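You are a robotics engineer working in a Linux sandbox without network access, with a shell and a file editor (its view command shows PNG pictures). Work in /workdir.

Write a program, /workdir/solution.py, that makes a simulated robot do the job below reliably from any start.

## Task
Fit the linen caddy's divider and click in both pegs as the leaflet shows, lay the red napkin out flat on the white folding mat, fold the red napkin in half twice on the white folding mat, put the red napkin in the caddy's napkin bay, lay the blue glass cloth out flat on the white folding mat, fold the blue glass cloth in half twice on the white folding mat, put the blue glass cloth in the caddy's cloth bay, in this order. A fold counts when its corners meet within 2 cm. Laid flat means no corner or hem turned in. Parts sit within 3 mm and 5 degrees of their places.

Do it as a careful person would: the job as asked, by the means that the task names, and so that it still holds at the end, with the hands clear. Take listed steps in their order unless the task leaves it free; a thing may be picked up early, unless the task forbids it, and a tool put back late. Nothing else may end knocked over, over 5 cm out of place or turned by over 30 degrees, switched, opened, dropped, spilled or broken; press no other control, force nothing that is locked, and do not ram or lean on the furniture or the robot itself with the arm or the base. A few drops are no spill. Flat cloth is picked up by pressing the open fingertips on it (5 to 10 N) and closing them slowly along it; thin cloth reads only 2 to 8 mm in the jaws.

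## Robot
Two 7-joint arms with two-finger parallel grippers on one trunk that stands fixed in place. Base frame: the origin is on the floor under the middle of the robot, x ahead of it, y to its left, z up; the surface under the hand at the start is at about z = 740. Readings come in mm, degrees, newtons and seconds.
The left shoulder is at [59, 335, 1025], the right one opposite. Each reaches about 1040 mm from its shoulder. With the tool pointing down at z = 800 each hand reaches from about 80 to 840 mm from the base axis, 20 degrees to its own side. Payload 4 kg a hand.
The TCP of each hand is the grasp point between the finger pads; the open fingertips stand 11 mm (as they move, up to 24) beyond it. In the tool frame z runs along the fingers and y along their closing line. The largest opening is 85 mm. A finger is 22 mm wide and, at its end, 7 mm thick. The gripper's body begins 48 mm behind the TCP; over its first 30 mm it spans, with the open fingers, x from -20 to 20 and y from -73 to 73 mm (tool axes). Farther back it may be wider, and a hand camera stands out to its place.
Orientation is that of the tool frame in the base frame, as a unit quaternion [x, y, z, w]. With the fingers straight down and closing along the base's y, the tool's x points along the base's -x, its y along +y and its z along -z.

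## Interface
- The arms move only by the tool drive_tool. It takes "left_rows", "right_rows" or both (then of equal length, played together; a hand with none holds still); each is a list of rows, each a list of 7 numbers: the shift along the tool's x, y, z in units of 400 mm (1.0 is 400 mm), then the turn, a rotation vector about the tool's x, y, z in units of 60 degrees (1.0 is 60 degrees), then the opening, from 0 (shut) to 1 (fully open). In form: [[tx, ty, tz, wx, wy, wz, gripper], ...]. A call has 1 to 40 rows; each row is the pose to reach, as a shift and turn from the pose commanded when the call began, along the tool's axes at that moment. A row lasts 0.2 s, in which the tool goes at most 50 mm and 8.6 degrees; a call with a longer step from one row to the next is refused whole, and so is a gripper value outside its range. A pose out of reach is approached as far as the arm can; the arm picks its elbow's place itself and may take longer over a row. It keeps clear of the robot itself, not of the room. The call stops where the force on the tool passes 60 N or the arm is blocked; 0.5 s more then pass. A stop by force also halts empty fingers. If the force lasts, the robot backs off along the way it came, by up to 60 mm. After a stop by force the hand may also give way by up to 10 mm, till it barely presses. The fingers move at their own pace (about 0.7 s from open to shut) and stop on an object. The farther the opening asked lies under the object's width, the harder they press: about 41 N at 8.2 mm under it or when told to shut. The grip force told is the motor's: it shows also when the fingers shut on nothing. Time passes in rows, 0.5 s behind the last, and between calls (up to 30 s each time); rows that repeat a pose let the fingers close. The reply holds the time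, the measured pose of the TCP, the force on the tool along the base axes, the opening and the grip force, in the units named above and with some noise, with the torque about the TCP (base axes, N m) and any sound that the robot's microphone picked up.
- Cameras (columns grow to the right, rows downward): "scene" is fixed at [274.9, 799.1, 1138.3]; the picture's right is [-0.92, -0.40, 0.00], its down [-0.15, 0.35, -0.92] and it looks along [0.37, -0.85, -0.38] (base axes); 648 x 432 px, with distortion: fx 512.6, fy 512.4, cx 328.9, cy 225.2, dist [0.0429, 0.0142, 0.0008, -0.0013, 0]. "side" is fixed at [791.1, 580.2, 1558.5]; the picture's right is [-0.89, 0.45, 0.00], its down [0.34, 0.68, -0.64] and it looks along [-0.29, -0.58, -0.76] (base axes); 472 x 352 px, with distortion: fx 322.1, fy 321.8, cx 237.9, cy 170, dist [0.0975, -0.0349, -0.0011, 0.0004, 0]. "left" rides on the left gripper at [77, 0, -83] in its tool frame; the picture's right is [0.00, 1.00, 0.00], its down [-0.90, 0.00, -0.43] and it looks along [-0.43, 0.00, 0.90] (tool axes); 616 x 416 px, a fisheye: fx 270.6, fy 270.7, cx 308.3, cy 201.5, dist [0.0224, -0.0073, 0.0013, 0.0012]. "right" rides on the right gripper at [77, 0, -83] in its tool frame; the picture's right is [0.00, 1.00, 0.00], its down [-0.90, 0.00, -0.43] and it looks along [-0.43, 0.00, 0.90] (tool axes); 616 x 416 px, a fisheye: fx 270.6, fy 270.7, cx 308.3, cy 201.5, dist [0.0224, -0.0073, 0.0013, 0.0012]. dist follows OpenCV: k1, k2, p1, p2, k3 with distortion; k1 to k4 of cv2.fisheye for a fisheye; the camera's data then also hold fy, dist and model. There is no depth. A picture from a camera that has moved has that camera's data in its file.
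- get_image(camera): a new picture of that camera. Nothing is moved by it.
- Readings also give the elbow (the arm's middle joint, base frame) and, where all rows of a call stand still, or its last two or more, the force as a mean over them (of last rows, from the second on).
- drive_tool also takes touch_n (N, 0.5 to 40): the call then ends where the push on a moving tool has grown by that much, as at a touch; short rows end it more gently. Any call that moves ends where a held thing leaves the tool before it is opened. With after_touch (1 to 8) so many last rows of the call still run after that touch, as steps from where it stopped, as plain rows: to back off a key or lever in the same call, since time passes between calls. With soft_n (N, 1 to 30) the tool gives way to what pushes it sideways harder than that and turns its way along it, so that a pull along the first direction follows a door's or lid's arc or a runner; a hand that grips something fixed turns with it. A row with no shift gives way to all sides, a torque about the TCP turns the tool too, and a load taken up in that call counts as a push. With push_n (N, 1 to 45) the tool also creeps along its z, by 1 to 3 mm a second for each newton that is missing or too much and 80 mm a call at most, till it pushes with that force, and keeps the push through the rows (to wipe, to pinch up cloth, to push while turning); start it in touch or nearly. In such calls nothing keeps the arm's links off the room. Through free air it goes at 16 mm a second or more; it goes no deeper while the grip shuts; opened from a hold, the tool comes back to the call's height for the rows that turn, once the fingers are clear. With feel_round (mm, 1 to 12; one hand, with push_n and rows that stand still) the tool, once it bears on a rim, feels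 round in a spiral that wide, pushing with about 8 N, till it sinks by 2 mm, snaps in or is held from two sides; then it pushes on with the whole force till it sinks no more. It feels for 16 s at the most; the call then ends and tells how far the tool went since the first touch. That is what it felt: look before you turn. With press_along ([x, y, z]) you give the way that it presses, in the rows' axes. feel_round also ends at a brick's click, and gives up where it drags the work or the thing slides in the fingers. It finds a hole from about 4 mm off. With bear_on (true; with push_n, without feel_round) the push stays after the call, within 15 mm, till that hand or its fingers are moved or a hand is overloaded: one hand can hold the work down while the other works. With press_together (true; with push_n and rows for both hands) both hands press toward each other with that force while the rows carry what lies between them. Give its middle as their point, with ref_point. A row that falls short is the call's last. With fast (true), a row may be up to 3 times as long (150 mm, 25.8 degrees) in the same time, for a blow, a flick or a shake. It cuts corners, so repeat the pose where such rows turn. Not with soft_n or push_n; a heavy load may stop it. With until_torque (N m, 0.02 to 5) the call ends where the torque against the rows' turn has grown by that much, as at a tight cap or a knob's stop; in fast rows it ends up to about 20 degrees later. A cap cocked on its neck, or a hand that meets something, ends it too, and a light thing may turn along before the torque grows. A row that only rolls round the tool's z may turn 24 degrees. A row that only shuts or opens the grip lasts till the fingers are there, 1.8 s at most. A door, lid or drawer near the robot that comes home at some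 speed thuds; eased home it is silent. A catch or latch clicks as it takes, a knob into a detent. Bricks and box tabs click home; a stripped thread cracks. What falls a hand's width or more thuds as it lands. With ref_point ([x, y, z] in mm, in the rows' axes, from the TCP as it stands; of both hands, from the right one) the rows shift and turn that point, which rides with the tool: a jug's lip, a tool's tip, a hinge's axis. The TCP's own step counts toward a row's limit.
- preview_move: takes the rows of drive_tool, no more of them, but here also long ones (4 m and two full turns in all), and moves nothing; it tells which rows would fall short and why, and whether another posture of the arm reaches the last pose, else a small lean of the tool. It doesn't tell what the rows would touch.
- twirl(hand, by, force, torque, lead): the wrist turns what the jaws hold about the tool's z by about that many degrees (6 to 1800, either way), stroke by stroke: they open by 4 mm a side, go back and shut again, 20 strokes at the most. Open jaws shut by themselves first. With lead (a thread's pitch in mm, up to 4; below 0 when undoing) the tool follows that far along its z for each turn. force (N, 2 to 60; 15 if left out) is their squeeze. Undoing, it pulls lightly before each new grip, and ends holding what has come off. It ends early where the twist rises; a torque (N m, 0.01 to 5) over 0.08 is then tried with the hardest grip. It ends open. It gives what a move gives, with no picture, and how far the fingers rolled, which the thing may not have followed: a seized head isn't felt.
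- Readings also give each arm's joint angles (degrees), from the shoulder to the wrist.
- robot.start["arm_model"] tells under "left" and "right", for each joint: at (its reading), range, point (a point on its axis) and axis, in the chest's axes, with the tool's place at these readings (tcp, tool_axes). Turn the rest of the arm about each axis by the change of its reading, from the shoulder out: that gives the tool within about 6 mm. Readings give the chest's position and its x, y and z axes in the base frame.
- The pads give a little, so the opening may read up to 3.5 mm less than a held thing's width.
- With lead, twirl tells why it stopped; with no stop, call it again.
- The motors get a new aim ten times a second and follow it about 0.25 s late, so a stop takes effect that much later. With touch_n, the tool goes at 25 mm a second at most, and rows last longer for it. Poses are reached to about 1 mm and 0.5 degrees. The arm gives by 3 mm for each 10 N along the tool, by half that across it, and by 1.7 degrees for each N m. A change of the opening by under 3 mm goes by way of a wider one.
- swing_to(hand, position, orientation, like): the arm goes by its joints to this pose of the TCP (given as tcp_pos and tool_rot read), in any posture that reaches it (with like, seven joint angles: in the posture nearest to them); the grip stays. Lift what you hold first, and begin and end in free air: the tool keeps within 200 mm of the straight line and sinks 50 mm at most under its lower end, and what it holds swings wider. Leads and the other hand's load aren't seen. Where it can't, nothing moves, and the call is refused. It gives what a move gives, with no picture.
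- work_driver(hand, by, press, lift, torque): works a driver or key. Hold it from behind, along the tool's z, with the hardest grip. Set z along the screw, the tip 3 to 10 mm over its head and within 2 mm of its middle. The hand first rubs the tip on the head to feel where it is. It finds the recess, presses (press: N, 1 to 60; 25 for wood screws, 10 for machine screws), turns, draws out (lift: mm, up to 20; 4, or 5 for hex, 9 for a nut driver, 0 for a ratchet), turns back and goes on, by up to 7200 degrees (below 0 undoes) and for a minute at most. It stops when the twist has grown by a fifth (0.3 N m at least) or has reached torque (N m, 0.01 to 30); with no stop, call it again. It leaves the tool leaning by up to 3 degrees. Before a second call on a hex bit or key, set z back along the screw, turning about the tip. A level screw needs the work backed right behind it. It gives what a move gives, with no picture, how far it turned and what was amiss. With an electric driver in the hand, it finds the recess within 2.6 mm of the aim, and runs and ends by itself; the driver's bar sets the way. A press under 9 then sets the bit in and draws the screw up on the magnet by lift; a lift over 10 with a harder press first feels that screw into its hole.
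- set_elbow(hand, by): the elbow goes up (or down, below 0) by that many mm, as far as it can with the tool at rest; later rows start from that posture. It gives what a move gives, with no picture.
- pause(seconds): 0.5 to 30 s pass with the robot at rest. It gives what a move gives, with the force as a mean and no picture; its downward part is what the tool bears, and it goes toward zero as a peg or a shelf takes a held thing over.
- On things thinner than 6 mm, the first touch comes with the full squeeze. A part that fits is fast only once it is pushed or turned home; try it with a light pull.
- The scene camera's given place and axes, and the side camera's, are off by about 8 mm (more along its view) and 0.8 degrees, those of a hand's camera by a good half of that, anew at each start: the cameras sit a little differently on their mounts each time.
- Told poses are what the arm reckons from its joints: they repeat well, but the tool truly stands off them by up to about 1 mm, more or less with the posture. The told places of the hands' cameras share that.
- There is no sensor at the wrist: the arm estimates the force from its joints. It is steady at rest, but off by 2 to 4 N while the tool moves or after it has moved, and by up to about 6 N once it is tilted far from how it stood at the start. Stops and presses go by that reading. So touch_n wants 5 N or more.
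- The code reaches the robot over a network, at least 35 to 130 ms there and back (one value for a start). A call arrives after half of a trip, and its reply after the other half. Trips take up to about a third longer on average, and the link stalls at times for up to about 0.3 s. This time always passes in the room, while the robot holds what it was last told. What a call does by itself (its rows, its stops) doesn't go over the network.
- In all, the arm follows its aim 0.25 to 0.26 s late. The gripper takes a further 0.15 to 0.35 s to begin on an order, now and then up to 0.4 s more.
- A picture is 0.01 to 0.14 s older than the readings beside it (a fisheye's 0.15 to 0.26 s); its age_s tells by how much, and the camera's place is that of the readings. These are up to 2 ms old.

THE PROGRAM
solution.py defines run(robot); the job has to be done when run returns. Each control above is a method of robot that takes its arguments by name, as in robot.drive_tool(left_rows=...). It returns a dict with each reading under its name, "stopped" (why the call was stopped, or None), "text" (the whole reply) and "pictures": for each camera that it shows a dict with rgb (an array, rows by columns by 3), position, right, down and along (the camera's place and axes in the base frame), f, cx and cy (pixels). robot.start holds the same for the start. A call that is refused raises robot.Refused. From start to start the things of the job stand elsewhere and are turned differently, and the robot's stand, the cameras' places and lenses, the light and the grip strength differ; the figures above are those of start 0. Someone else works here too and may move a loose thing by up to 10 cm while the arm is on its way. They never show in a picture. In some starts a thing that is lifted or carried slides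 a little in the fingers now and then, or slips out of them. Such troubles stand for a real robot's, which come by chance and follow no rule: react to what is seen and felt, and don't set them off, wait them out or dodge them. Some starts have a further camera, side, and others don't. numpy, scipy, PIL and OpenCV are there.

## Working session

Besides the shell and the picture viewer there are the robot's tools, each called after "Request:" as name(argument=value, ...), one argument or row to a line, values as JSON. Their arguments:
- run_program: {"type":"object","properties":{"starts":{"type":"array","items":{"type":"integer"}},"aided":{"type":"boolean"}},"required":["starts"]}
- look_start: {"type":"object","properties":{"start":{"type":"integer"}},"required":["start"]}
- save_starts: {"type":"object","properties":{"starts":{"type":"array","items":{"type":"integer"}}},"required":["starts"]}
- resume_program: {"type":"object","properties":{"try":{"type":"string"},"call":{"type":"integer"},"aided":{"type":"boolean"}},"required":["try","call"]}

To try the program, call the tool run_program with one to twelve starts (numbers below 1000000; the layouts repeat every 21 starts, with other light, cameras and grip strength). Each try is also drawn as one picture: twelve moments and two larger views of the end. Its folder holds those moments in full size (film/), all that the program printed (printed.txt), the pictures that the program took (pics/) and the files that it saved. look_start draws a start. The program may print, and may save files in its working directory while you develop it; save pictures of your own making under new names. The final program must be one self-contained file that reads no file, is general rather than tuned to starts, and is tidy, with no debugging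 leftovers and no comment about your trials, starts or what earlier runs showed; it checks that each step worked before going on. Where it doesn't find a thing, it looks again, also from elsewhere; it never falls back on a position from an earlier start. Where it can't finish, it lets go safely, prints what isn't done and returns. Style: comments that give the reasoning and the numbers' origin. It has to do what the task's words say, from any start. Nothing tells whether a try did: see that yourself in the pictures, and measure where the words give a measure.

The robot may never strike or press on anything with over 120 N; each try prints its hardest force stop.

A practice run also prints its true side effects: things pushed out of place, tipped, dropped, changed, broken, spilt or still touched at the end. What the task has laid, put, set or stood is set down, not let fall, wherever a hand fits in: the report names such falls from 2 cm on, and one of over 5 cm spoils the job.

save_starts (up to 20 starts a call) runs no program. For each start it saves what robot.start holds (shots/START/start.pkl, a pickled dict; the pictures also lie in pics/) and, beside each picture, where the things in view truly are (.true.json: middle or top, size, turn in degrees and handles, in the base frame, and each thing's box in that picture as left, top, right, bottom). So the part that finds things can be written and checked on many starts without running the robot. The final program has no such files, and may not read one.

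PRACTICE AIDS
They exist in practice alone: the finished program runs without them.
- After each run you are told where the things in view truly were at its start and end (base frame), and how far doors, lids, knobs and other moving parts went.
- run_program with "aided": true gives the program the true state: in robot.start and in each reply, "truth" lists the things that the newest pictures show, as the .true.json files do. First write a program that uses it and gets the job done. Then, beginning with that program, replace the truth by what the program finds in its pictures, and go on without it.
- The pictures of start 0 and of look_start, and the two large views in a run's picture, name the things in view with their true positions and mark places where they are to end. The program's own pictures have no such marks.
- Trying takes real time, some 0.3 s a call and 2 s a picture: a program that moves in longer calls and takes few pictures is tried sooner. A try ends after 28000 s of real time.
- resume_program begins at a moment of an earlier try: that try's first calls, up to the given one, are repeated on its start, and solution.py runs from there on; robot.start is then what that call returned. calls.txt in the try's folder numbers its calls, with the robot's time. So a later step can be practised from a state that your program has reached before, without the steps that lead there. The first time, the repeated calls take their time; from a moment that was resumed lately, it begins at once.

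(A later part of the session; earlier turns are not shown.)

```bash
cd /workdir; cat src/70_outline.py src/75_hands.py
```

```text
# ---------------------------------------------------------------- seeing cloth

CLOTH_SIDES = {'red': np.array([290.0, 290.0]), 'blue': np.array([263.0, 303.0])}  # measured lying flat

Vertex = collections.namedtuple('Vertex', 'index point inward angle')


class Outline:
    """A cloth's outline from above: points 2 mm apart, counter-clockwise."""

    def __init__(self, rim, whole):
        self.whole = whole
        flat = rim[:, :2].astype(np.float32)
        if cv2.contourArea(flat, oriented=True) < 0:
            rim = rim[::-1]
        run = np.r_[0, np.cumsum(length(np.diff(rim, axis=0, append=rim[:1])))]
        self.rim = np.stack([np.interp(np.arange(0, run[-1], 2), run[:-1], values, period=run[-1]) for values in rim.T], -1)
        self.area = cv2.contourArea(flat)
        box = cv2.boxPoints(cv2.minAreaRect(flat))
        self.box = np.insert(box if cv2.contourArea(box, oriented=True) > 0 else box[::-1], 2, rim[0, 2], axis=1).astype(float)
        self.middle = self.box.mean(0)

    def vertices(self):
        """The convex bends of the outline, judged over 24 mm each way."""
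        before, after = (np.roll(self.rim, shift, 0) - self.rim for shift in (12, -12))
        angles = np.where(np.cross(after, before)[:, 2] > 0, angle(before, after), 180)
        return [Vertex(k, self.rim[k], unit(unit(before[k]) + unit(after[k])), angles[k])
                for k in np.flatnonzero((angles == ndimage.minimum_filter1d(angles, 21, mode='wrap')) & (angles < 150))]

    def stretch(self, first, last):
        return np.roll(self.rim, -first, 0)[:(last - first) % len(self.rim) + 1]

    def waviness(self, first, last):
        """How far the outline between two of its points strays from the straight line."""
        part = self.stretch(first, last)
        return length(np.cross(part - part[0], unit(part[-1] - part[0]))).max()

    def corners(self):
        """The four corners of a flat cloth, and how far short of each it ends.

        A corner is where its two hems would meet. Hems bow by 10 mm, so each is followed only near
        the corner, yet beyond the 25 mm that a pinched tip spoils."""
        def meeting(one, other):
            lines = []
            for part in (one, other):
                dx, dy, x, y = cv2.fitLine(part[:, :2].astype(np.float32), cv2.DIST_HUBER, 2, 0.01, 0.01).ravel()
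                lines.append((dy, -dx, dx * y - dy * x))
            meet = np.cross(*lines)
            return at(meet / (meet[2] + 1e-9), self.box[0, 2])

        found = []
        for corner in self.box:
            rim = np.roll(self.rim, -int(length(self.rim - corner).argmin()), 0)
            point = meeting(rim[14:48], rim[-48:-14])
            found.append(point if length(point - corner) < 45 and angle(rim[40] - rim[14], rim[-40] - rim[-14]) < 115 else corner)
        return np.array(found), np.array([length(self.rim - corner).min() for corner in found])

    def nearest(self, point):
        return int(length(self.rim - point).argmin())


def outline_in(cam, colour, centre, allowed, z=MAT_TOP + 2):
    """The largest patch of a colour where `allowed` holds, or None if it is too small for a cloth."""
    view = TopView(cam, centre, 330, z)
    patch = ((np.nan_to_num(shown(cam, colour, view.grid)) > 0.5) & allowed(view.grid)).astype(np.uint8)
    # The glass cloth's white stripes are 6 mm wide.
    patch = cv2.morphologyEx(patch, cv2.MORPH_CLOSE, cv2.getStructuringElement(cv2.MORPH_ELLIPSE, (13, 13)))
    patch = cv2.morphologyEx(patch, cv2.MORPH_OPEN, np.ones((3, 3)))
    rim = max(cv2.findContours(patch, cv2.RETR_EXTERNAL, cv2.CHAIN_APPROX_NONE)[0], key=cv2.contourArea, default=None)
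    if rim is None or cv2.contourArea(rim) < 4000:
        return None
    columns, rows = rim[:, 0].T
    whole = ndimage.binary_erosion(view.seen, iterations=4)[rows, columns].all()
    return Outline(ndimage.gaussian_filter1d(view.points(rim[:, 0]), 1.5, axis=0, mode='wrap'), whole)


def see_cloth(bench, colour, around):
    """The cloth's outline from straight above. It is sought around a point first, then all over the table."""
    bot = bench.bot

    def on_table(points):
        # The floor tiles, which are red too, show beyond the table's edge, 25 mm before the mat.
        x, y, _ = np.moveaxis((points - bench.mat) @ bench.mat_axes, -1, 0)
        for p in MASKS: x = np.where(length((points - p)[..., :2]) < 22, 999, x)  #DEV
        return (x > -MAT_HALF[0] - 22) & (x < 330) & (bench.caddy.local(points)[..., 1] < 95)

    for target in [around] + [bench.on_mat(x, y) for x, y in ((0, -350), (0, 0), (30, 290), (50, -620))]:
        for _ in range(3):
            hand = 'right' if target[1] < 130 else 'left'
            other = HANDS[hand == 'left']
            bot.travel({hand: bot.viewing(hand, target, 410), other: bot.parked(other)}, rest=2)
            cam = bench.eyes.look(hand)
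            outline = outline_in(cam, colour, target, on_table)
            sketch(bench, colour, cam, outline, target)  #DEV
            if outline is None:
                break
            if outline.whole and length((outline.middle - target)[:2]) < 130:
                return outline
            target = outline.middle
        else:
            return outline
    raise Setback('the %s cloth is not to be seen' % colour)


# ---------------------------------------------------------------- handling cloth

# A point of a hand's course. `tips` are places for the fingertips' lowest point, all with the same
# tool axes. The fingers close along `way`. `pitch` puts the wrist ahead along the way and `roll` to
# the left of it; each degree that reach takes from the pitch costs `firm`.
Station = collections.namedtuple('Station', 'tips way pitch firm opening roll', defaults=(0, 0))
# A pinch: the outer finger lands `outside` an edge and the inner one `width` mm farther `inward`.
# Of that width the outer finger covers `sweep`.
Grip = collections.namedtuple('Grip', 'edge inward width outside sweep')

WIPE = 38.0
LEANS = np.arange(-44, 45, 4.0)


def edge_grip(bench, edge, inward, width=42, outside=4):
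    """A pinch that stands some 15 mm of a corner or a hem up between the pads.

    The inner finger holds the cloth still and the outer one sweeps, but only as far as the mat's
    edge if it lands beside the mat: it would catch on that step."""
    steps = np.arange(0, width + 1, 2.0)
    ends = edge + (steps[:, None, None] - outside) * inward + np.outer([-11, 11], np.cross(UP, inward))
    inside = (MAT_HALF - np.abs((ends - bench.mat) @ bench.mat_axes)[..., :2]).min(2).max(1)
    catches = inside[0] < 2 and inside.max() > -2
    return Grip(edge, inward, width, outside, steps[np.argmax(inside > -4)] if catches else width)


def anchor(grip):
    """Where the fingers meet."""
    return grip.edge + (grip.sweep - grip.outside) * grip.inward


def pinch_station(bench, grip):
    """An outer finger that lands beside the cloth is 2 mm the lower one, so that it scrapes under every layer."""
    outer, inner = (grip.edge + (along - grip.outside) * grip.inward for along in (0, grip.width))
    drop = 2.2 + bench.floor(inner) - bench.floor(outer) if grip.outside > 0 else 0
    return Station([at((outer + inner) / 2, bench.floor(outer))], grip.inward, -np.degrees(drop / grip.width), 4, grip.width)


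def release_station(tips, way, pitch=15, wipe=WIPE):
    """Pinched cloth stands upright in the jaws; pitched ahead, it falls forward when they open."""
    return Station([tips, tips + wipe * way], way, pitch, 0.6, 16)


def hand_options(bench, hand, course, facing, liked):
    """For each lean about the closing line: its cost and the poses along a course."""
    arm, every = bench.bot.arm[hand], np.arange(len(LEANS))
    total, chosen, wound = 0.1 * np.abs(LEANS - liked) + 0.012 * (LEANS - liked) ** 2, [], None
    for tips, way, pitch, firm, opening, roll in course:
        # Only in free air may the hand roll otherwise than wished.
        changes, rolls = grid(np.arange(-60, 61, 5) if firm < 1 else np.arange(-4, 5, 2),
                              roll + np.arange(-45, 46, 15) if firm < 0.3 else [roll]).T
        axes = turn(np.cross(UP, way), pitch + changes) @ tool(bearing(way) + 90 * facing, LEANS[:, None] - facing * rolls)
        offsets = -TIP * axes[..., 2] + (np.abs(axes[..., 2, :2]) @ [11, opening / 2 + 4])[..., None] * UP
        cost = firm * np.abs(changes) + 0.12 * np.abs(rolls - roll)
        for point in tips:
            cost = cost + np.interp(arm.slack(point + offsets, axes), (-300, 6, 60), (900, 1, 0))
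            if point[2] < CADDY_FLOOR + 70:
                cost = cost + 8 * np.maximum(4 - clearance(point + offsets, axes, opening, bench.obstacles()), 0)
        # The last joint can't pass from one of its ends to the other.
        last_joint = arm.wrist(tips[0] + offsets, axes)[3]
        if wound is not None:
            cost = cost + np.maximum(np.abs(last_joint - wound[:, None]) - 100, 0)
        best = every, cost.argmin(1)
        total, wound = total + cost[best], last_joint[best]
        chosen.append([(tips[0] + offset, rot, None) for offset, rot in zip(offsets[best], axes[best])])
    return list(zip(total, zip(*chosen)))


def plan(bench, courses, facings=None, leans=None):
    """The cheapest poses along one or two hands' courses that keep the arms apart, and their cost.

    A facing is 1 for the camera left of the way and -1 for right. Each hand keeps one lean
    throughout, since a change would twist the cloth in the jaws."""
    options = [sorted((option for facing in ((1, -1) if facings is None else facings[hand])
                       for option in hand_options(bench, hand, course, facing, leans[hand] if leans else 0)),
                      key=lambda option: option[0])[:20] for hand, course in courses.items()]
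    for choice in sorted(itertools.product(*options), key=lambda choice: sum(cost for cost, _ in choice)):
        poses = {hand: list(option[1]) for hand, option in zip(courses, choice)}
        if len(poses) == 1 or all(bench.bot.gap(*pair) > 28 for pair in zip(poses['left'], poses['right'])):
            return sum(cost for cost, _ in choice), poses
    return np.inf, None


def lean_of(axes):
    return np.degrees(np.arcsin(axes[2, 0]))


def facing_of(axes, way):
    return 1 if np.cross(way, axes[:, 0])[2] > 0 else -1


def facing_away(grips):
    """Facings that keep two hands' cameras on their outer sides."""
    middle = np.mean([anchor(grip) for grip in grips.values()], 0)
    return {h: (1 if np.cross(grip.inward, anchor(grip) - middle)[2] > 0 else -1,) for h, grip in grips.items()}


def holding(bot, hand):
    """A layer of cloth adds 1.5 mm or more to what empty jaws read."""
    return bot.asked[hand] == 0 and bot.opening(hand) > bot.empty[hand] + 1.0


def hover(bench, grips, poses):
    """Go above the first poses of the courses, and tell whether the robot finds all of them in reach."""
    bot = bench.bot
    for hand in set(HANDS) - set(grips):
        bench.alone(HANDS[hand == 'left'])
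    bot.travel({h: (poses[h][0][0] + 35 * UP, poses[h][0][1], grip.width) for h, grip in grips.items()}, rest=2)
    joints(bench, 'hover')  #DEV
    return bot.reaches(poses)


def first_in_reach(bench, options):
    """Hover for the cheapest of (cost, grips, poses, ...) that the robot can carry out, and return it."""
    for option in sorted(options, key=lambda option: option[0])[:4]:
        if option[0] < 150 and hover(bench, *option[1:3]):
            return option
    raise Setback('the arms would not reach')


def pinch(bench, grips, poses, tries=1):
    """Press the open fingertips down and close them slowly. At an edge, the outer finger does the sweeping."""
    bot = bench.bot
    for attempt in range(tries):
        # A miss has pushed the edge in, so the next try is wider on that side.
        widths = {h: grip.width + 14 * attempt for h, grip in grips.items()}
        sweeps = {h: (2 * grip.sweep / grip.width - 1) * grip.inward for h, grip in grips.items()}
        bot.go({h: [(poses[h][0][0] + 7 * attempt * grip.inward + rise * UP, poses[h][0][1], widths[h]) for rise in (16, 16, 5)]
                for h, grip in grips.items()}, step=30, rest=1)
        # A row that only shuts would last till the fingers are there, hence the 0.3 mm to and fro.
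        shares = np.r_[0, 0, np.linspace(0, 1, 12), 1]
        bot.drive({h: [(bot.place(h) + 0.42 * widths[h] * share * sweeps[h] + 0.3 * (k % 2) * grip.inward,
                        bot.axes(h), widths[h] * (1 - share)) for k, share in enumerate(shares)]
                   for h, grip in grips.items()}, push_n=7)
        print('  pinched', {h[0]: (bot.opening(h), round(lean_of(bot.axes(h))), round(bot.force(h)[2].item())) for h in grips}, bot.state['stopped'], in_jaws(bench, grips))  #DEV
        grips = {h: grip for h, grip in grips.items() if not holding(bot, h)}
        if not grips:
            return
        bot.go({h: [(bot.place(h) + 4 * UP, None, None)] for h in grips})
        release(bench, {h: -grip.inward for h, grip in grips.items()})
    raise Setback('the fingers missed the cloth')


def room_ahead(bench, place, axes, opening, way, wanted):
    """How much of a wanted way a hand can go before it comes within 3 mm of the caddy or the holder."""
    steps = np.arange(0, wanted + 1, 2.0)
    blocked = clearance(place + steps[:, None] * way, axes, opening, bench.obstacles()) < 3
    return steps[max(blocked.argmax() - 1, 0)] if blocked.any() else wanted


def release(bench, ways, wipe=WIPE):
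    """Open while moving on, so that the rear finger stays behind the cloth and then strokes it down."""
    bot = bench.bot
    starts = {h: bot.place(h) for h in ways}
    room = {h: room_ahead(bench, starts[h], bot.axes(h), 16, way, wipe) for h, way in ways.items()}
    bot.drive({h: [(starts[h] + min(ahead, room[h]) * way, bot.axes(h), 16) for ahead in (0, 2, 4, 6, 8, 8)] for h, way in ways.items()})
    bot.go({h: [(starts[h] + room[h] * way + rise * UP, None, None) for rise in (0, 30)] for h, way in ways.items()}, step=12)


def stroke(bench, strokes):
    """Sweep shut fingertips along just over the cloth; they turn down what stands up or is turned in on top.

    `strokes` gives each hand's start and end for the fingertips' lowest point."""
    bot, ways = bench.bot, {}
    for hand, (start, end) in strokes.items():
        axes, way = bot.axes(hand), unit(end - start)
        place = start - TIP * axes[:, 2] + np.abs(axes[2, :2]) @ [11, 7] * UP
        last = place + room_ahead(bench, place, axes, 0, way, length(end - start)) * way
        ways[hand] = [(point, None, 0) for point in (place + 30 * UP, place + 20 * UP, place, last, last + 30 * UP)]
    bot.go({h: way[:3] for h, way in ways.items()}, step=25, rest=1)
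    bot.go({h: way[3:] for h, way in ways.items()}, step=12)


def stroke_once(bench, start, end):
    """A stroke by whichever hand is better placed."""
    course = [Station([start, end], unit(end - start), 0, 0.5)]
    _, poses = min((plan(bench, {hand: course}) for hand in HANDS), key=lambda option: option[0])
    (hand, ((place, axes, _),)), = poses.items()
    bench.bot.travel({hand: (place + 30 * UP, axes, 0), HANDS[hand == 'left']: bench.bot.parked(HANDS[hand == 'left'])})
    stroke(bench, {hand: (start, end)})


def drag(bench, hand):
    """Let the cloth hang from one hand and lay it out toward the right, so that a corner trails on the mat."""
    bot = bench.bot
    start, end = bench.on_mat(10, 135), bench.on_mat(P['drag_x'], -215)
    way = unit(end - start)
    # The longest hang is the diagonal, 420 mm.
    course = [Station([start + (end - start) * share + rise * UP], way, 10, 0.1)
              for share, rise in ((0, 420), (0.05, 330), (0.45, 150), (0.86, 45))]
    poses = plan(bench, {hand: course + [release_station(end + 6 * UP, way, 25)]}, leans={hand: 0})[1][hand]
    bot.travel({hand: poses[0]}, rest=2, level=1020)
    bot.go({hand: poses[1:]}, step=35)
    head = bot.tips(hand)
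    release(bench, {hand: way})
    return head, way


def put_down(bench):
    """After a setback: lay down whatever cloth is still held, and lift the hands clear."""
    bot = bench.bot
    high = [h for h in HANDS if holding(bot, h) and bot.tips(h)[2] > CADDY_RIM][-1:]
    free = [h for h in HANDS if h not in high]
    bot.go({h: [(None, None, max(bot.asked[h], 30))] * 2 for h in free})
    bot.travel({h: bot.parked(h) for h in free})
    for hand in high:
        drag(bench, hand)
```

```bash
cd /workdir; cat src/80_cloth.py src/85_fold.py
```

```text
# ---------------------------------------------------------------- laying flat

SIDE = {'left': 1, 'right': -1}
STROKE_LEVEL = MAT_TOP + 3.5  # just over one layer
TIP_HELD = 14.0  # how much of each hem a pinched corner puts into the jaws


def lifting_courses(bench, grips):
    """From two pinches straight up, then round and over until the cloth hangs across the mat."""
    tips = {h: anchor(grip) - 4 * grip.inward for h, grip in grips.items()}
    line, middle = tips['left'] - tips['right'], (tips['left'] + tips['right']) / 2
    swing, courses = wrap(bearing(bench.mat_axes[:, 1]) - bearing(line)), {}
    for hand, grip in grips.items():
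        # The closing line turns the short way until it is square to the line between the hands.
        square = unit(np.cross(line, UP))
        ahead = 1 if square @ grip.inward > 0 else -1
        courses[hand] = [pinch_station(bench, grip), Station([at(tips[hand], MAT_TOP + 90)], grip.inward, 0, 0.19)] + [
            Station([at(middle + moved * (bench.mat - middle) + SIDE[hand] * turn(UP, swung * swing) @ line / 2, MAT_TOP + rise)],
                    ahead * turn(UP, swung * swing) @ square, 0, 0.1, 0, 28 * SIDE[hand] * ahead)
            for moved, swung, rise in ((0.3, 0, 200), (0.7, 0.2, 290), (1, 0.6, 320), (1, 1, 320))]
    return courses


def flip_side(grips):
    """1 if the cloth turns over when it is laid away from the robot, -1 if toward it.

    A pinch doubles a tip that lies flat. If the cloth is turned over, that tip ends up on top,
    where a stroke opens it."""
    line = grips['left'].edge - grips['right'].edge
    return np.sign(sum(np.cross(grip.inward, line)[2] for grip in grips.values()))


def pair_plan(bench, grips):
    """Which hand takes which of two grips: cost, grips and poses by hand."""
    best = np.inf, None, None
    for one, other in (grips, grips[::-1]):
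        line, taken = one.edge - other.edge, {'left': one, 'right': other}
        # From a pinch at the cloth's side the hands swing round the way that takes the cloth's body ahead.
        if unit(line) @ bench.mat_axes[:, 1] > (-0.4 if flip_side(taken) > 0 else 0.5):
            # Cameras that face each other need 230 mm between the hands.
            cost, poses = plan(bench, lifting_courses(bench, taken), None if length(line) > 280 else facing_away(taken))
            if cost < best[0]:
                best = cost, taken, poses
    return best


def stretch(bench, longest):
    """Move the hands apart until the cloth between them is taut. Returns their span."""
    bot, across, zero = bench.bot, bench.mat_axes[:, 1], None
    while True:
        span = length(bot.tips('left') - bot.tips('right')) + 10
        bot.go({h: [(bot.place(h) + SIDE[h] * 5 * across, None, None)] for h in HANDS})
        pull = (bot.force('right') - bot.force('left')) @ across / 2
        # The force reading shifts by a few newtons whenever the arms start to move, so the first step sets its zero.
        zero = pull if zero is None else zero
        print(' %.0f:%.1f' % (span, pull - zero), end='')  #DEV
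        if not all(holding(bot, h) for h in HANDS):
            raise Setback('the cloth slid from the fingers')
        if pull - zero > 3 or span > longest:
            return span - 1.2 * (pull - zero) - 2


def curtain(end, way, span, hang):
    """Courses that lay a curtain down along a way. The hem touches first, and from then on it is dragged."""
    courses = {}
    for hand in HANDS:
        outward = SIDE[hand] * np.cross(UP, way) * np.sign(way[0])
        side, last = np.sign(np.cross(way, outward)[2]), end + span / 2 * outward
        # A corner is let go along its diagonal and well pitched, else its tip keeps standing up.
        courses[hand] = [Station([last - back * way + rise * UP], way, 12, 0.1, 0, 28 * side) for back, rise in (
            (hang + 55, hang + 35), (hang - 35, hang - 20), (75, 85))] + [
            Station([last - 25 * way + 32 * UP], turn(UP, 35 * side) @ way, 28, 0.25),
            release_station(last + 4 * UP, turn(UP, 45 * side) @ way, 28)]
    return courses


def spread(bench, grips, poses, size, odds):
    """Lift the cloth by two pinches, pull it taut between them and lay it out on the mat."""
    bot = bench.bot
    x, y, _ = bench.mat_axes.T
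    pinch(bench, grips, poses, tries=2)
    leans = {h: lean_of(bot.axes(h)) for h in HANDS}
    # A corner reads 3.5 mm at the most, even doubled.
    odds = {h: odds[h] if bot.opening(h) < 4.5 else min(odds[h], 0.5) for h in HANDS}
    bot.go({h: poses[h][1:] for h in HANDS}, step=40, rest=1)
    span = stretch(bench, length(size))
    bot.picture('scene'); cloth_probe(bench, 'hanging span %.0f' % span)  #DEV
    misses = np.abs(span + 2 * TIP_HELD - size)
    # The left hand stays 125 mm from the mat's middle at most, which leaves room beside the caddy.
    if misses.min() < 22:
        hang = size[1 - misses.argmin()] - TIP_HELD
        ahead, aside = hang / 2 - 12, min(0, 128 - span / 2)
    elif span > size.max():
        hang, ahead, aside = 230, 90, 125 - span / 2
    else:
        # The hem below the likelier corner comes to lie near the mat's middle.
        hang, ahead, aside = size.max(), 130, min((odds['right'] - odds['left']) * span / 3, 115 - span / 2)
    options = []
    for sign in (1, -1):
        courses = curtain(bench.mat + sign * ahead * x + aside * y, sign * x, span, hang)
        cost, poses = plan(bench, courses, {h: (facing_of(bot.axes(h), sign * x),) for h in HANDS}, leans)
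        options.append((cost + 40 * (sign != flip_side(grips)), sign * x, poses, {h: courses[h][-1] for h in HANDS}))
    print('  lays', [(round(bearing(o[1])), np.round(o[0]).item()) for o in options], 'flip to', flip_side(grips))  #DEV
    for cost, way, poses, ends in sorted(options, key=lambda option: option[0]):
        if cost < 200 and bot.reaches(poses):
            break
    else:
        raise Setback('the arms would not reach')
    bot.go({h: poses[h][:1] for h in HANDS}, step=35, rest=3)
    bot.go({h: poses[h][1:] for h in HANDS}, step=30)
    heads = [(bot.tips(h), 0.95 if misses.min() < 12 else odds[h]) for h in HANDS]
    cloth_probe(bench, 'down ' + in_jaws(bench, HANDS)); joints(bench)  #DEV
    release(bench, {h: end.way for h, end in ends.items()}, wipe=15)
    stroke(bench, {h: [at(end.tips[0] + along * end.way, STROKE_LEVEL) for along in (-25, 45)] for h, end in ends.items()})
    bench.laid = way  #DEV
    return heads, way


def corner_odds(outline, trail):
    """The outline's vertices with the chance that each is a corner of the cloth.

    A crease meets a hem at 90 degrees or more, so a sharper vertex is a corner unless a pinch made
    it. What trails last behind the hands hung lowest, and that is always a corner."""
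    vertices, odds = outline.vertices(), []
    for vertex in vertices:
        chance = np.interp(vertex.angle, (95, 115, 150), (0.8, 0.3, 0.05))
        if trail is not None:
            heads, way = trail
            if vertex.point @ way < (outline.rim @ way).min() + 12:
                chance = max(chance, np.interp(vertex.angle, (110, 150), (0.95, 0.5)))
            for head, was in heads:
                if length((vertex.point - head)[:2]) < 45:
                    chance = was * np.interp(vertex.angle, (115, 150), (1, 0.5))
        odds.append(chance)
    return vertices, odds


def promising_pairs(outline, size, trail):
    """Pairs of vertices for the two hands, as (promise, vertices, their odds of being corners)."""
    pairs = []
    for (a, p), (b, q) in itertools.combinations(zip(*corner_odds(outline, trail)), 2):
        apart = length(a.point - b.point)
        if apart < 105:
            continue
        match = np.interp(min(np.abs(apart + 4 - size)), (14, 35), (1, 0))
        straight = min(outline.waviness(a.index, b.index), outline.waviness(b.index, a.index)) < 16
        # Two neighbouring corners end the search. A corner and a point of its hem bring a neighbour to light.
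        neighbours = 0 if apart > size.max() + 20 else 0.35 + 0.4 * match + 0.25 * match * straight
        ending = max(p * q, 0.5 * match * max(p, q)) * neighbours
        opening = max(p, q) * (0.2 + 0.2 * straight + 0.1 * min(apart / 200, 1)) * (apart < size.max() + 20)
        # Taking the same two points again would change little.
        again = trail is not None and all(any(length((v.point - head)[:2]) < 50 for head, _ in trail[0]) for v in (a, b))
        pairs.append(((ending + (1 - ending) * opening) * (0.25 if again else 1), (a, b), (p, q)))
    return pairs


def drag_by_an_edge(bench, outline, trail, missed):
    """Drag the cloth over the mat by its likeliest corner."""
    options = []
    for vertex, chance in zip(*corner_odds(outline, trail)):
        for hand, veer in itertools.product(HANDS, (0, -30, 30)):
            # A fold springs out of a short pinch.
            grip = edge_grip(bench, vertex.point, turn(UP, veer) @ vertex.inward, 58 if chance < 0.5 else 42)
            cost, poses = plan(bench, {hand: [pinch_station(bench, grip)]})
            cost += 0.1 * abs(veer) + 25 * (hand == 'left') + 40 * (1 - chance)
            options.append((cost + 30 * sum(length(vertex.point - point) < 25 for point in missed), {hand: grip}, poses, chance))
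    _, grips, poses, chance = first_in_reach(bench, options)
    mark(bench, 'drag', list(grips.values()), [chance])  #DEV
    missed += [grip.edge for grip in grips.values()]
    pinch(bench, grips, poses, tries=2)
    head, way = drag(bench, *grips)
    return [(head, chance)], way


def sides_to_flip(outline, corners, raised):
    """Like promising_pairs(), for a cloth that lies nearly flat.

    A tip that stands up is pinched without harm and comes out flat, while it would be dragged
    under if it trailed. So the side with such tips is the one to take."""
    vertices = []
    for corner in corners:
        inward = unit(corners.mean(0) - corner)
        near = outline.rim[length(np.cross(outline.rim - corner, inward)) < 11]
        vertices.append(Vertex(0, corner + ((near - corner) @ inward).min() * inward, inward, 90))
    standing = [any(length((corner - point)[:2]) < 60 for point in raised) for corner in corners]
    return [(0.7 + 0.15 * (standing[k - 1] + standing[k]), (vertices[k - 1], vertices[k]), (0.95, 0.95)) for k in range(4)]


def spread_once(bench, outline, size, pairs, trail, missed):
    """The most promising move that the arms can make. Returns where the hands let go, and their way.

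    `missed` lists the points where a move has failed since the cloth last changed."""
    best = -np.inf, None
    pairs = [(promise * 0.6 ** sum(length(v.point - point) < 25 for v in pair for point in missed), pair, odds)
             for promise, pair, odds in pairs if length((outline.middle - bench.mat)[:2]) < 200]
    for promise, pair, odds in sorted(pairs, key=lambda pair: -pair[0])[:6]:
        for veers in [(0, 0)] + list(itertools.product((25, -25), repeat=2)):
            if promise - 0.05 * any(veers) <= max(best[0], 0.12):
                break
            grips = [edge_grip(bench, v.point, turn(UP, veer) @ v.inward) for v, veer in zip(pair, veers)]
            cost, taken, poses = pair_plan(bench, grips)
            merit = promise - 0.05 * any(veers) - max(cost - 25, 0) / 150
            if cost < 80 and merit > best[0]:
                best = merit, (taken, poses, size, dict(zip(HANDS, odds if taken['left'] is grips[0] else odds[::-1])))
    if best[1] is None:
        return drag_by_an_edge(bench, outline, trail, missed)
    mark(bench, 'pair %.2f' % best[0], list(best[1][0].values()), list(best[1][3].values()))  #DEV
    missed += [grip.edge for grip in best[1][0].values()]
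    if not hover(bench, *best[1][:2]):
        raise Setback('the arms would not reach')
    return spread(bench, *best[1])


def flatness(outline, size):
    """None unless the cloth lies open; else its corners, how far short of each it ends, and whether its hems lie well."""
    if outline.area < 0.85 * size.prod():
        return None
    corners, gaps = outline.corners()
    ends = [outline.nearest(corner) for corner in corners]
    waves = max(outline.waviness(ends[k - 1], ends[k]) for k in range(4))
    sides = length(corners - np.roll(corners, 1, 0))
    short = min((np.tile(wanted, 2) - sides for wanted in (size, size[::-1])), key=lambda short: np.abs(short).sum()).max()
    print('  flat? gaps', gaps, 'waves %.0f short %.0f area %.2f' % (waves, short, outline.area / size.prod()))  #DEV
    if gaps.max() > 45 or waves > 35 or short > 45:
        return None
    # A hem that is turned in takes 20 mm or more from the outline, and a blunt corner some of that too.
    return corners, gaps, max(waves - 4, short) < 16 + max(gaps.max() - 10, 0) and outline.area > 0.955 * size.prod()


def slide(bench, corners):
    """Press the shut fingertips on the flat cloth, ahead of its middle, and draw it square onto the mat."""
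    bot, middle = bench.bot, corners.mean(0)
    x, y, _ = bench.mat_axes.T
    askew = np.mean([wrap(bearing(corners[k] - corners[k - 1]) - bearing(x), 90) for k in range(4)])
    offsets = {h: np.clip(8 * (bench.mat - middle) @ x, -85, 85) * x + SIDE[h] * 100 * y for h in HANDS}
    ways = {h: (at(middle + offset, MAT_TOP), bench.mat + turn(UP, -askew) @ offset) for h, offset in offsets.items()}
    _, poses = plan(bench, {h: [Station(way, x, 0, 0.5)] for h, way in ways.items()}, {h: (SIDE[h],) for h in HANDS})
    print(' SLIDE', (bench.mat - middle)[:2], round(askew))  #DEV
    bot.travel({h: (poses[h][0][0] + 30 * UP, poses[h][0][1], 0) for h in HANDS})
    bot.go({h: [(poses[h][0][0] + 4 * UP, None, None)] for h in HANDS}, step=15, rest=1)
    count = int(max(length(end - start) for start, end in ways.values()) / 6) + 2
    bot.drive({h: [(bot.place(h) + share * (end - start), bot.axes(h), 0) for share in np.r_[0, 0, 0, np.linspace(0, 1, min(count, 30)), 1]]
               for h, (start, end) in ways.items()}, push_n=6)
    bot.go({h: [(bot.place(h) + 40 * UP, None, None)] for h in HANDS})


def lay_flat(bench, colour, around):
    """Returns the flat cloth's outline."""
    size, trail, missed, raised, strokes, slides = CLOTH_SIDES[colour], None, [], [], 0, 0
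    for _ in range(ROUNDS):
        outline = see_cloth(bench, colour, around)
        around = outline.middle
        corners, gaps, smooth = flatness(outline, size) or (None, None, False)
        # A tip that stands upright falls 9 mm short of its corner, one that is turned in 12 mm or more.
        blunt = smooth and gaps.max() > (10.5 if strokes else 7)
        if smooth and not blunt and (slides > 2 or np.all(np.abs((corners - bench.mat) @ bench.mat_axes)[:, :2] < MAT_HALF - 2)):
            return outline
        if bench.bot.state['time_s'] > P['until']: break  #DEV
        try:
            if blunt and strokes < 2:
                strokes += 1
                for corner, gap in zip(corners, gaps):
                    if gap > 7:
                        outward = unit(corner - corners.mean(0))
                        print(' STROKE', (corner - bench.mat)[:2], gap)  #DEV
                        stroke_once(bench, *(at(corner + along * outward, STROKE_LEVEL) for along in (-2 * gap - 25, 15)))
                        raised.append(corner)
            elif smooth and not blunt:
                slides += 1
                slide(bench, corners)
            else:
                pairs = promising_pairs(outline, size, trail) if corners is None else sides_to_flip(outline, corners, raised)
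                trail = spread_once(bench, outline, size, pairs, trail, missed)
                # Tips that were taken standing lie flat now.
                raised = [head for head, _ in trail[0]] if corners is None else []
                around, missed, strokes, slides = bench.mat, [], 0, 0
        except Setback as trouble:
            print('Laying out the %s cloth: %s.' % (colour, trouble))
            if any(bench.bot.tips(h)[2] > CADDY_RIM + 30 and bench.bot.asked[h] == 0 for h in HANDS):
                trail, missed, around = None, [], bench.mat
            put_down(bench)
    raise Setback("the %s cloth won't lie flat" % colour)


# ---------------------------------------------------------------- folding

def hem_grip(bench, outline, corner, beside, along, width=42):
    """A pinch on the edge between two corners, `along` mm from the first; at 0 it takes the corner itself."""
    way = unit(beside - corner)
    inward = np.cross(UP, way) * np.sign(np.cross(UP, way) @ (outline.middle - corner))
    if along == 0:
        inward = unit(inward + way)
    offsets = outline.rim - corner - along * way
    # The outer finger has to clear whatever sticks out most across its width.
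    near = (length(np.cross(offsets, inward)) < 13) & (length(offsets) < 40)
    return edge_grip(bench, corner + along * way + min(offsets[near] @ inward, default=0) * inward, inward, width, 5)


def folding_course(bench, grip, moved, goals, level, pitch):
    """Carry a pinch over to its mirror image, in which the edge `moved` lies on the edge `goals`.

    Both edges are pairs of corners, and it is the first ones that have to meet."""
    old, new = unit(moved[1] - moved[0]), unit(goals[1] - goals[0])
    mirror = np.outer(new, old) + np.outer(np.cross(new, UP), np.cross(UP, old))
    start, way = at(anchor(grip), MAT_TOP), -mirror @ grip.inward
    end = at(goals[0] + mirror @ (start - moved[0]) - P['short'] * way, MAT_TOP + level)
    swing = wrap(bearing(way) - bearing(grip.inward))
    # The arc stays a tenth inside the half circle about the crease, so the lower half isn't lifted.
    arc = [Station([start + (end - start) * s + np.sin(np.pi * s) ** 0.8 * (0.45 * length(end - start) * UP + 4 * old)],
                   turn(UP, s * swing) @ grip.inward, (pitch + 3) * s - 3, 0.3, 0, 0.22 * swing * np.sin(np.pi * s))
           for s in np.arange(1, 8) / 8]
    return [pinch_station(bench, grip)] + arc + [release_station(end, way, pitch, wipe=15)]


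def end_of(corners, way, first):
    """The two corners that lie farthest along a way; of these the one farthest along `first` leads."""
    return sorted(sorted(corners, key=lambda corner: corner @ way)[2:], key=lambda corner: -corner @ first)


def fold(bench, options, level):
    """Carry out the cheapest of (cost, grips, poses, courses, way), and stroke the pinched edge down. Returns the way."""
    bot = bench.bot
    print('  fold options', [(np.round(o[0]).item(), ''.join(h[0] for h in o[1]), round(bearing(o[4]))) for o in options])  #DEV
    _, grips, poses, courses, way = first_in_reach(bench, options)
    mark(bench, 'fold', list(grips.values()), [])  #DEV
    pinch(bench, grips, poses)
    cloth_probe(bench, 'pinched')  #DEV
    bot.go({h: poses[h][1:] for h in grips}, step=22, rest=1)
    bot.picture('scene'); cloth_probe(bench, 'over pitch %s' % [round(np.degrees(np.arcsin(-bot.axes(h)[:, 2] @ courses[h][-1].way))) for h in grips])  #DEV
    ends = {h: course[-1] for h, course in courses.items()}
    release(bench, {h: end.way for h, end in ends.items()}, wipe=15)
    cloth_probe(bench, 'released')  #DEV
    stroke(bench, {h: [at(end.tips[0] + along * end.way, MAT_TOP + level) for along in (-15, 50)] for h, end in ends.items()})
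    return way


def step_cost(grips):
    """A fold needs the whole sweep, to catch every layer and to keep the cloth in its place."""
    return 60 * sum(grip.sweep < grip.width for grip in grips.values())


def first_fold(bench, outline):
    """Lay the near hem on the far one, or the other way round. Returns the way that it went."""
    x, y, _ = bench.mat_axes.T
    corners, options = outline.corners()[0], []
    for way in (x, -x):
        grips, courses = {}, {}
        for hand in HANDS:
            moved, goals = (end_of(corners, sign * way, SIDE[hand] * y) for sign in (-1, 1))
            grips[hand] = hem_grip(bench, outline, *moved, P['along1'])
            courses[hand] = folding_course(bench, grips[hand], moved, goals, 8, 25)
        cost, poses = plan(bench, courses)
        options.append((cost + step_cost(grips) + 40 * ((way @ bench.laid > 0) == (P['along1'] == 0)), grips, poses, courses, way))
    return fold(bench, options, 8)


def second_fold(bench, outline, opened):
    """Carry one end of the strip over to the other. `opened` points from its crease to its open side.

    Returns the way that the end went."""
    y = bench.mat_axes[:, 1]
    corners, options = outline.corners()[0], []
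    for way in (y, -y):
        moved, goals = (end_of(corners, sign * way, opened) for sign in (-1, 1))
        alongs = [length(moved[1] - moved[0]) - 22 if along < 0 else along for along in P['along2']]
        for hands in itertools.permutations(HANDS, len(alongs)):
            grips = {h: hem_grip(bench, outline, *moved, along, 46) for h, along in zip(hands, alongs)}
            courses = {h: folding_course(bench, grip, moved, goals, 12, 22) for h, grip in grips.items()}
            cost, poses = plan(bench, courses, facing_away(grips) if len(grips) > 1 else None)
            options.append((cost + step_cost(grips), grips, poses, courses, way))
    return fold(bench, options, 13)


def stow(bench, colour, outline, loose):
    """Take the packet by its four corners, which keeps them together, and draw it over a wall into its bay.

    `loose` points from its middle to those corners."""
    bot, caddy = bench.bot, bench.caddy
    corners = outline.corners()[0]
    k, options = int(np.argmax(corners @ loose)), []
    grips = [hem_grip(bench, outline, corners[k], corners[(k + step) % 4], P['along3'], 52) for step in (1, -1)]
    for grip, quarter in itertools.product(grips[:1 + (P['along3'] > 0)], range(4)):
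        way = heading(bearing(caddy.x) + 90 * quarter + 45 * (P['along3'] == 0))
        # Laid the way it was pinched, the packet turns over.
        offset = outline.middle - grip.edge - (grip.width - grip.outside) * grip.inward
        hang = max((corners - outline.middle + offset) @ grip.inward)
        end = caddy.bay(colour) + (offset @ grip.inward - 3) * way - offset @ np.cross(UP, grip.inward) * np.cross(UP, way)
        course = [Station([end - back * way + rise * UP], way, 10, 0.2) for back, rise in (
            (hang + 15, hang + 70), (hang, hang + 5), (60, 70), (25, 30))] + [release_station(end + 14 * UP, way, 10, wipe=14)]
        lift = [pinch_station(bench, grip), Station([at(anchor(grip) + 20 * grip.inward, MAT_TOP + 80)], grip.inward, 0, 0.3),
                Station([at(anchor(grip) + 60 * grip.inward, MAT_TOP + hang + 75)], grip.inward, 0, 0.2)]
        cost, poses = plan(bench, {'left': lift + course})
        # Behind the bay there should be a plain wall, not the divider or a peg.
        cost += 25 * max(0, -way @ caddy.y) + 15 * max(0, way @ unit(caddy.bay(colour) - caddy.middle))
        options.append((cost + step_cost({'left': grip}), {'left': grip}, poses, way))
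    print('  stow options', [(np.round(o[0]).item(), round(bearing(o[1]['left'].inward)), round(bearing(o[3]))) for o in options])  #DEV
    _, grips, poses, way = first_in_reach(bench, options)
    mark(bench, 'stow', list(grips.values()), [])  #DEV
    pinch(bench, grips, poses)
    cloth_probe(bench, 'pinched')  #DEV
    bot.go({'left': poses['left'][1:4]}, step=25, rest=2)
    bot.picture('scene'); cloth_probe(bench, 'above bay')  #DEV
    bot.go({'left': poses['left'][4:]}, step=18, rest=1)
    cloth_probe(bench, 'down')  #DEV
    release(bench, {'left': way}, wipe=14)


def do_cloth(bench, colour):
    bench.colour = colour  #DEV
    outline = lay_flat(bench, colour, bench.on_mat(0, -350))
    checkpoint(bench, 'flat')  #DEV
    first = first_fold(bench, outline)
    outline = see_cloth(bench, colour, bench.mat)
    report(bench, 'ONCE', outline)  #DEV
    second = second_fold(bench, outline, first)
    outline = see_cloth(bench, colour, outline.middle)
    report(bench, 'TWICE', outline)  #DEV
    stow(bench, colour, outline, first + second)
    outline = see_cloth(bench, colour, bench.caddy.bay(colour))
    report(bench, 'STOWED', outline)  #DEV
```

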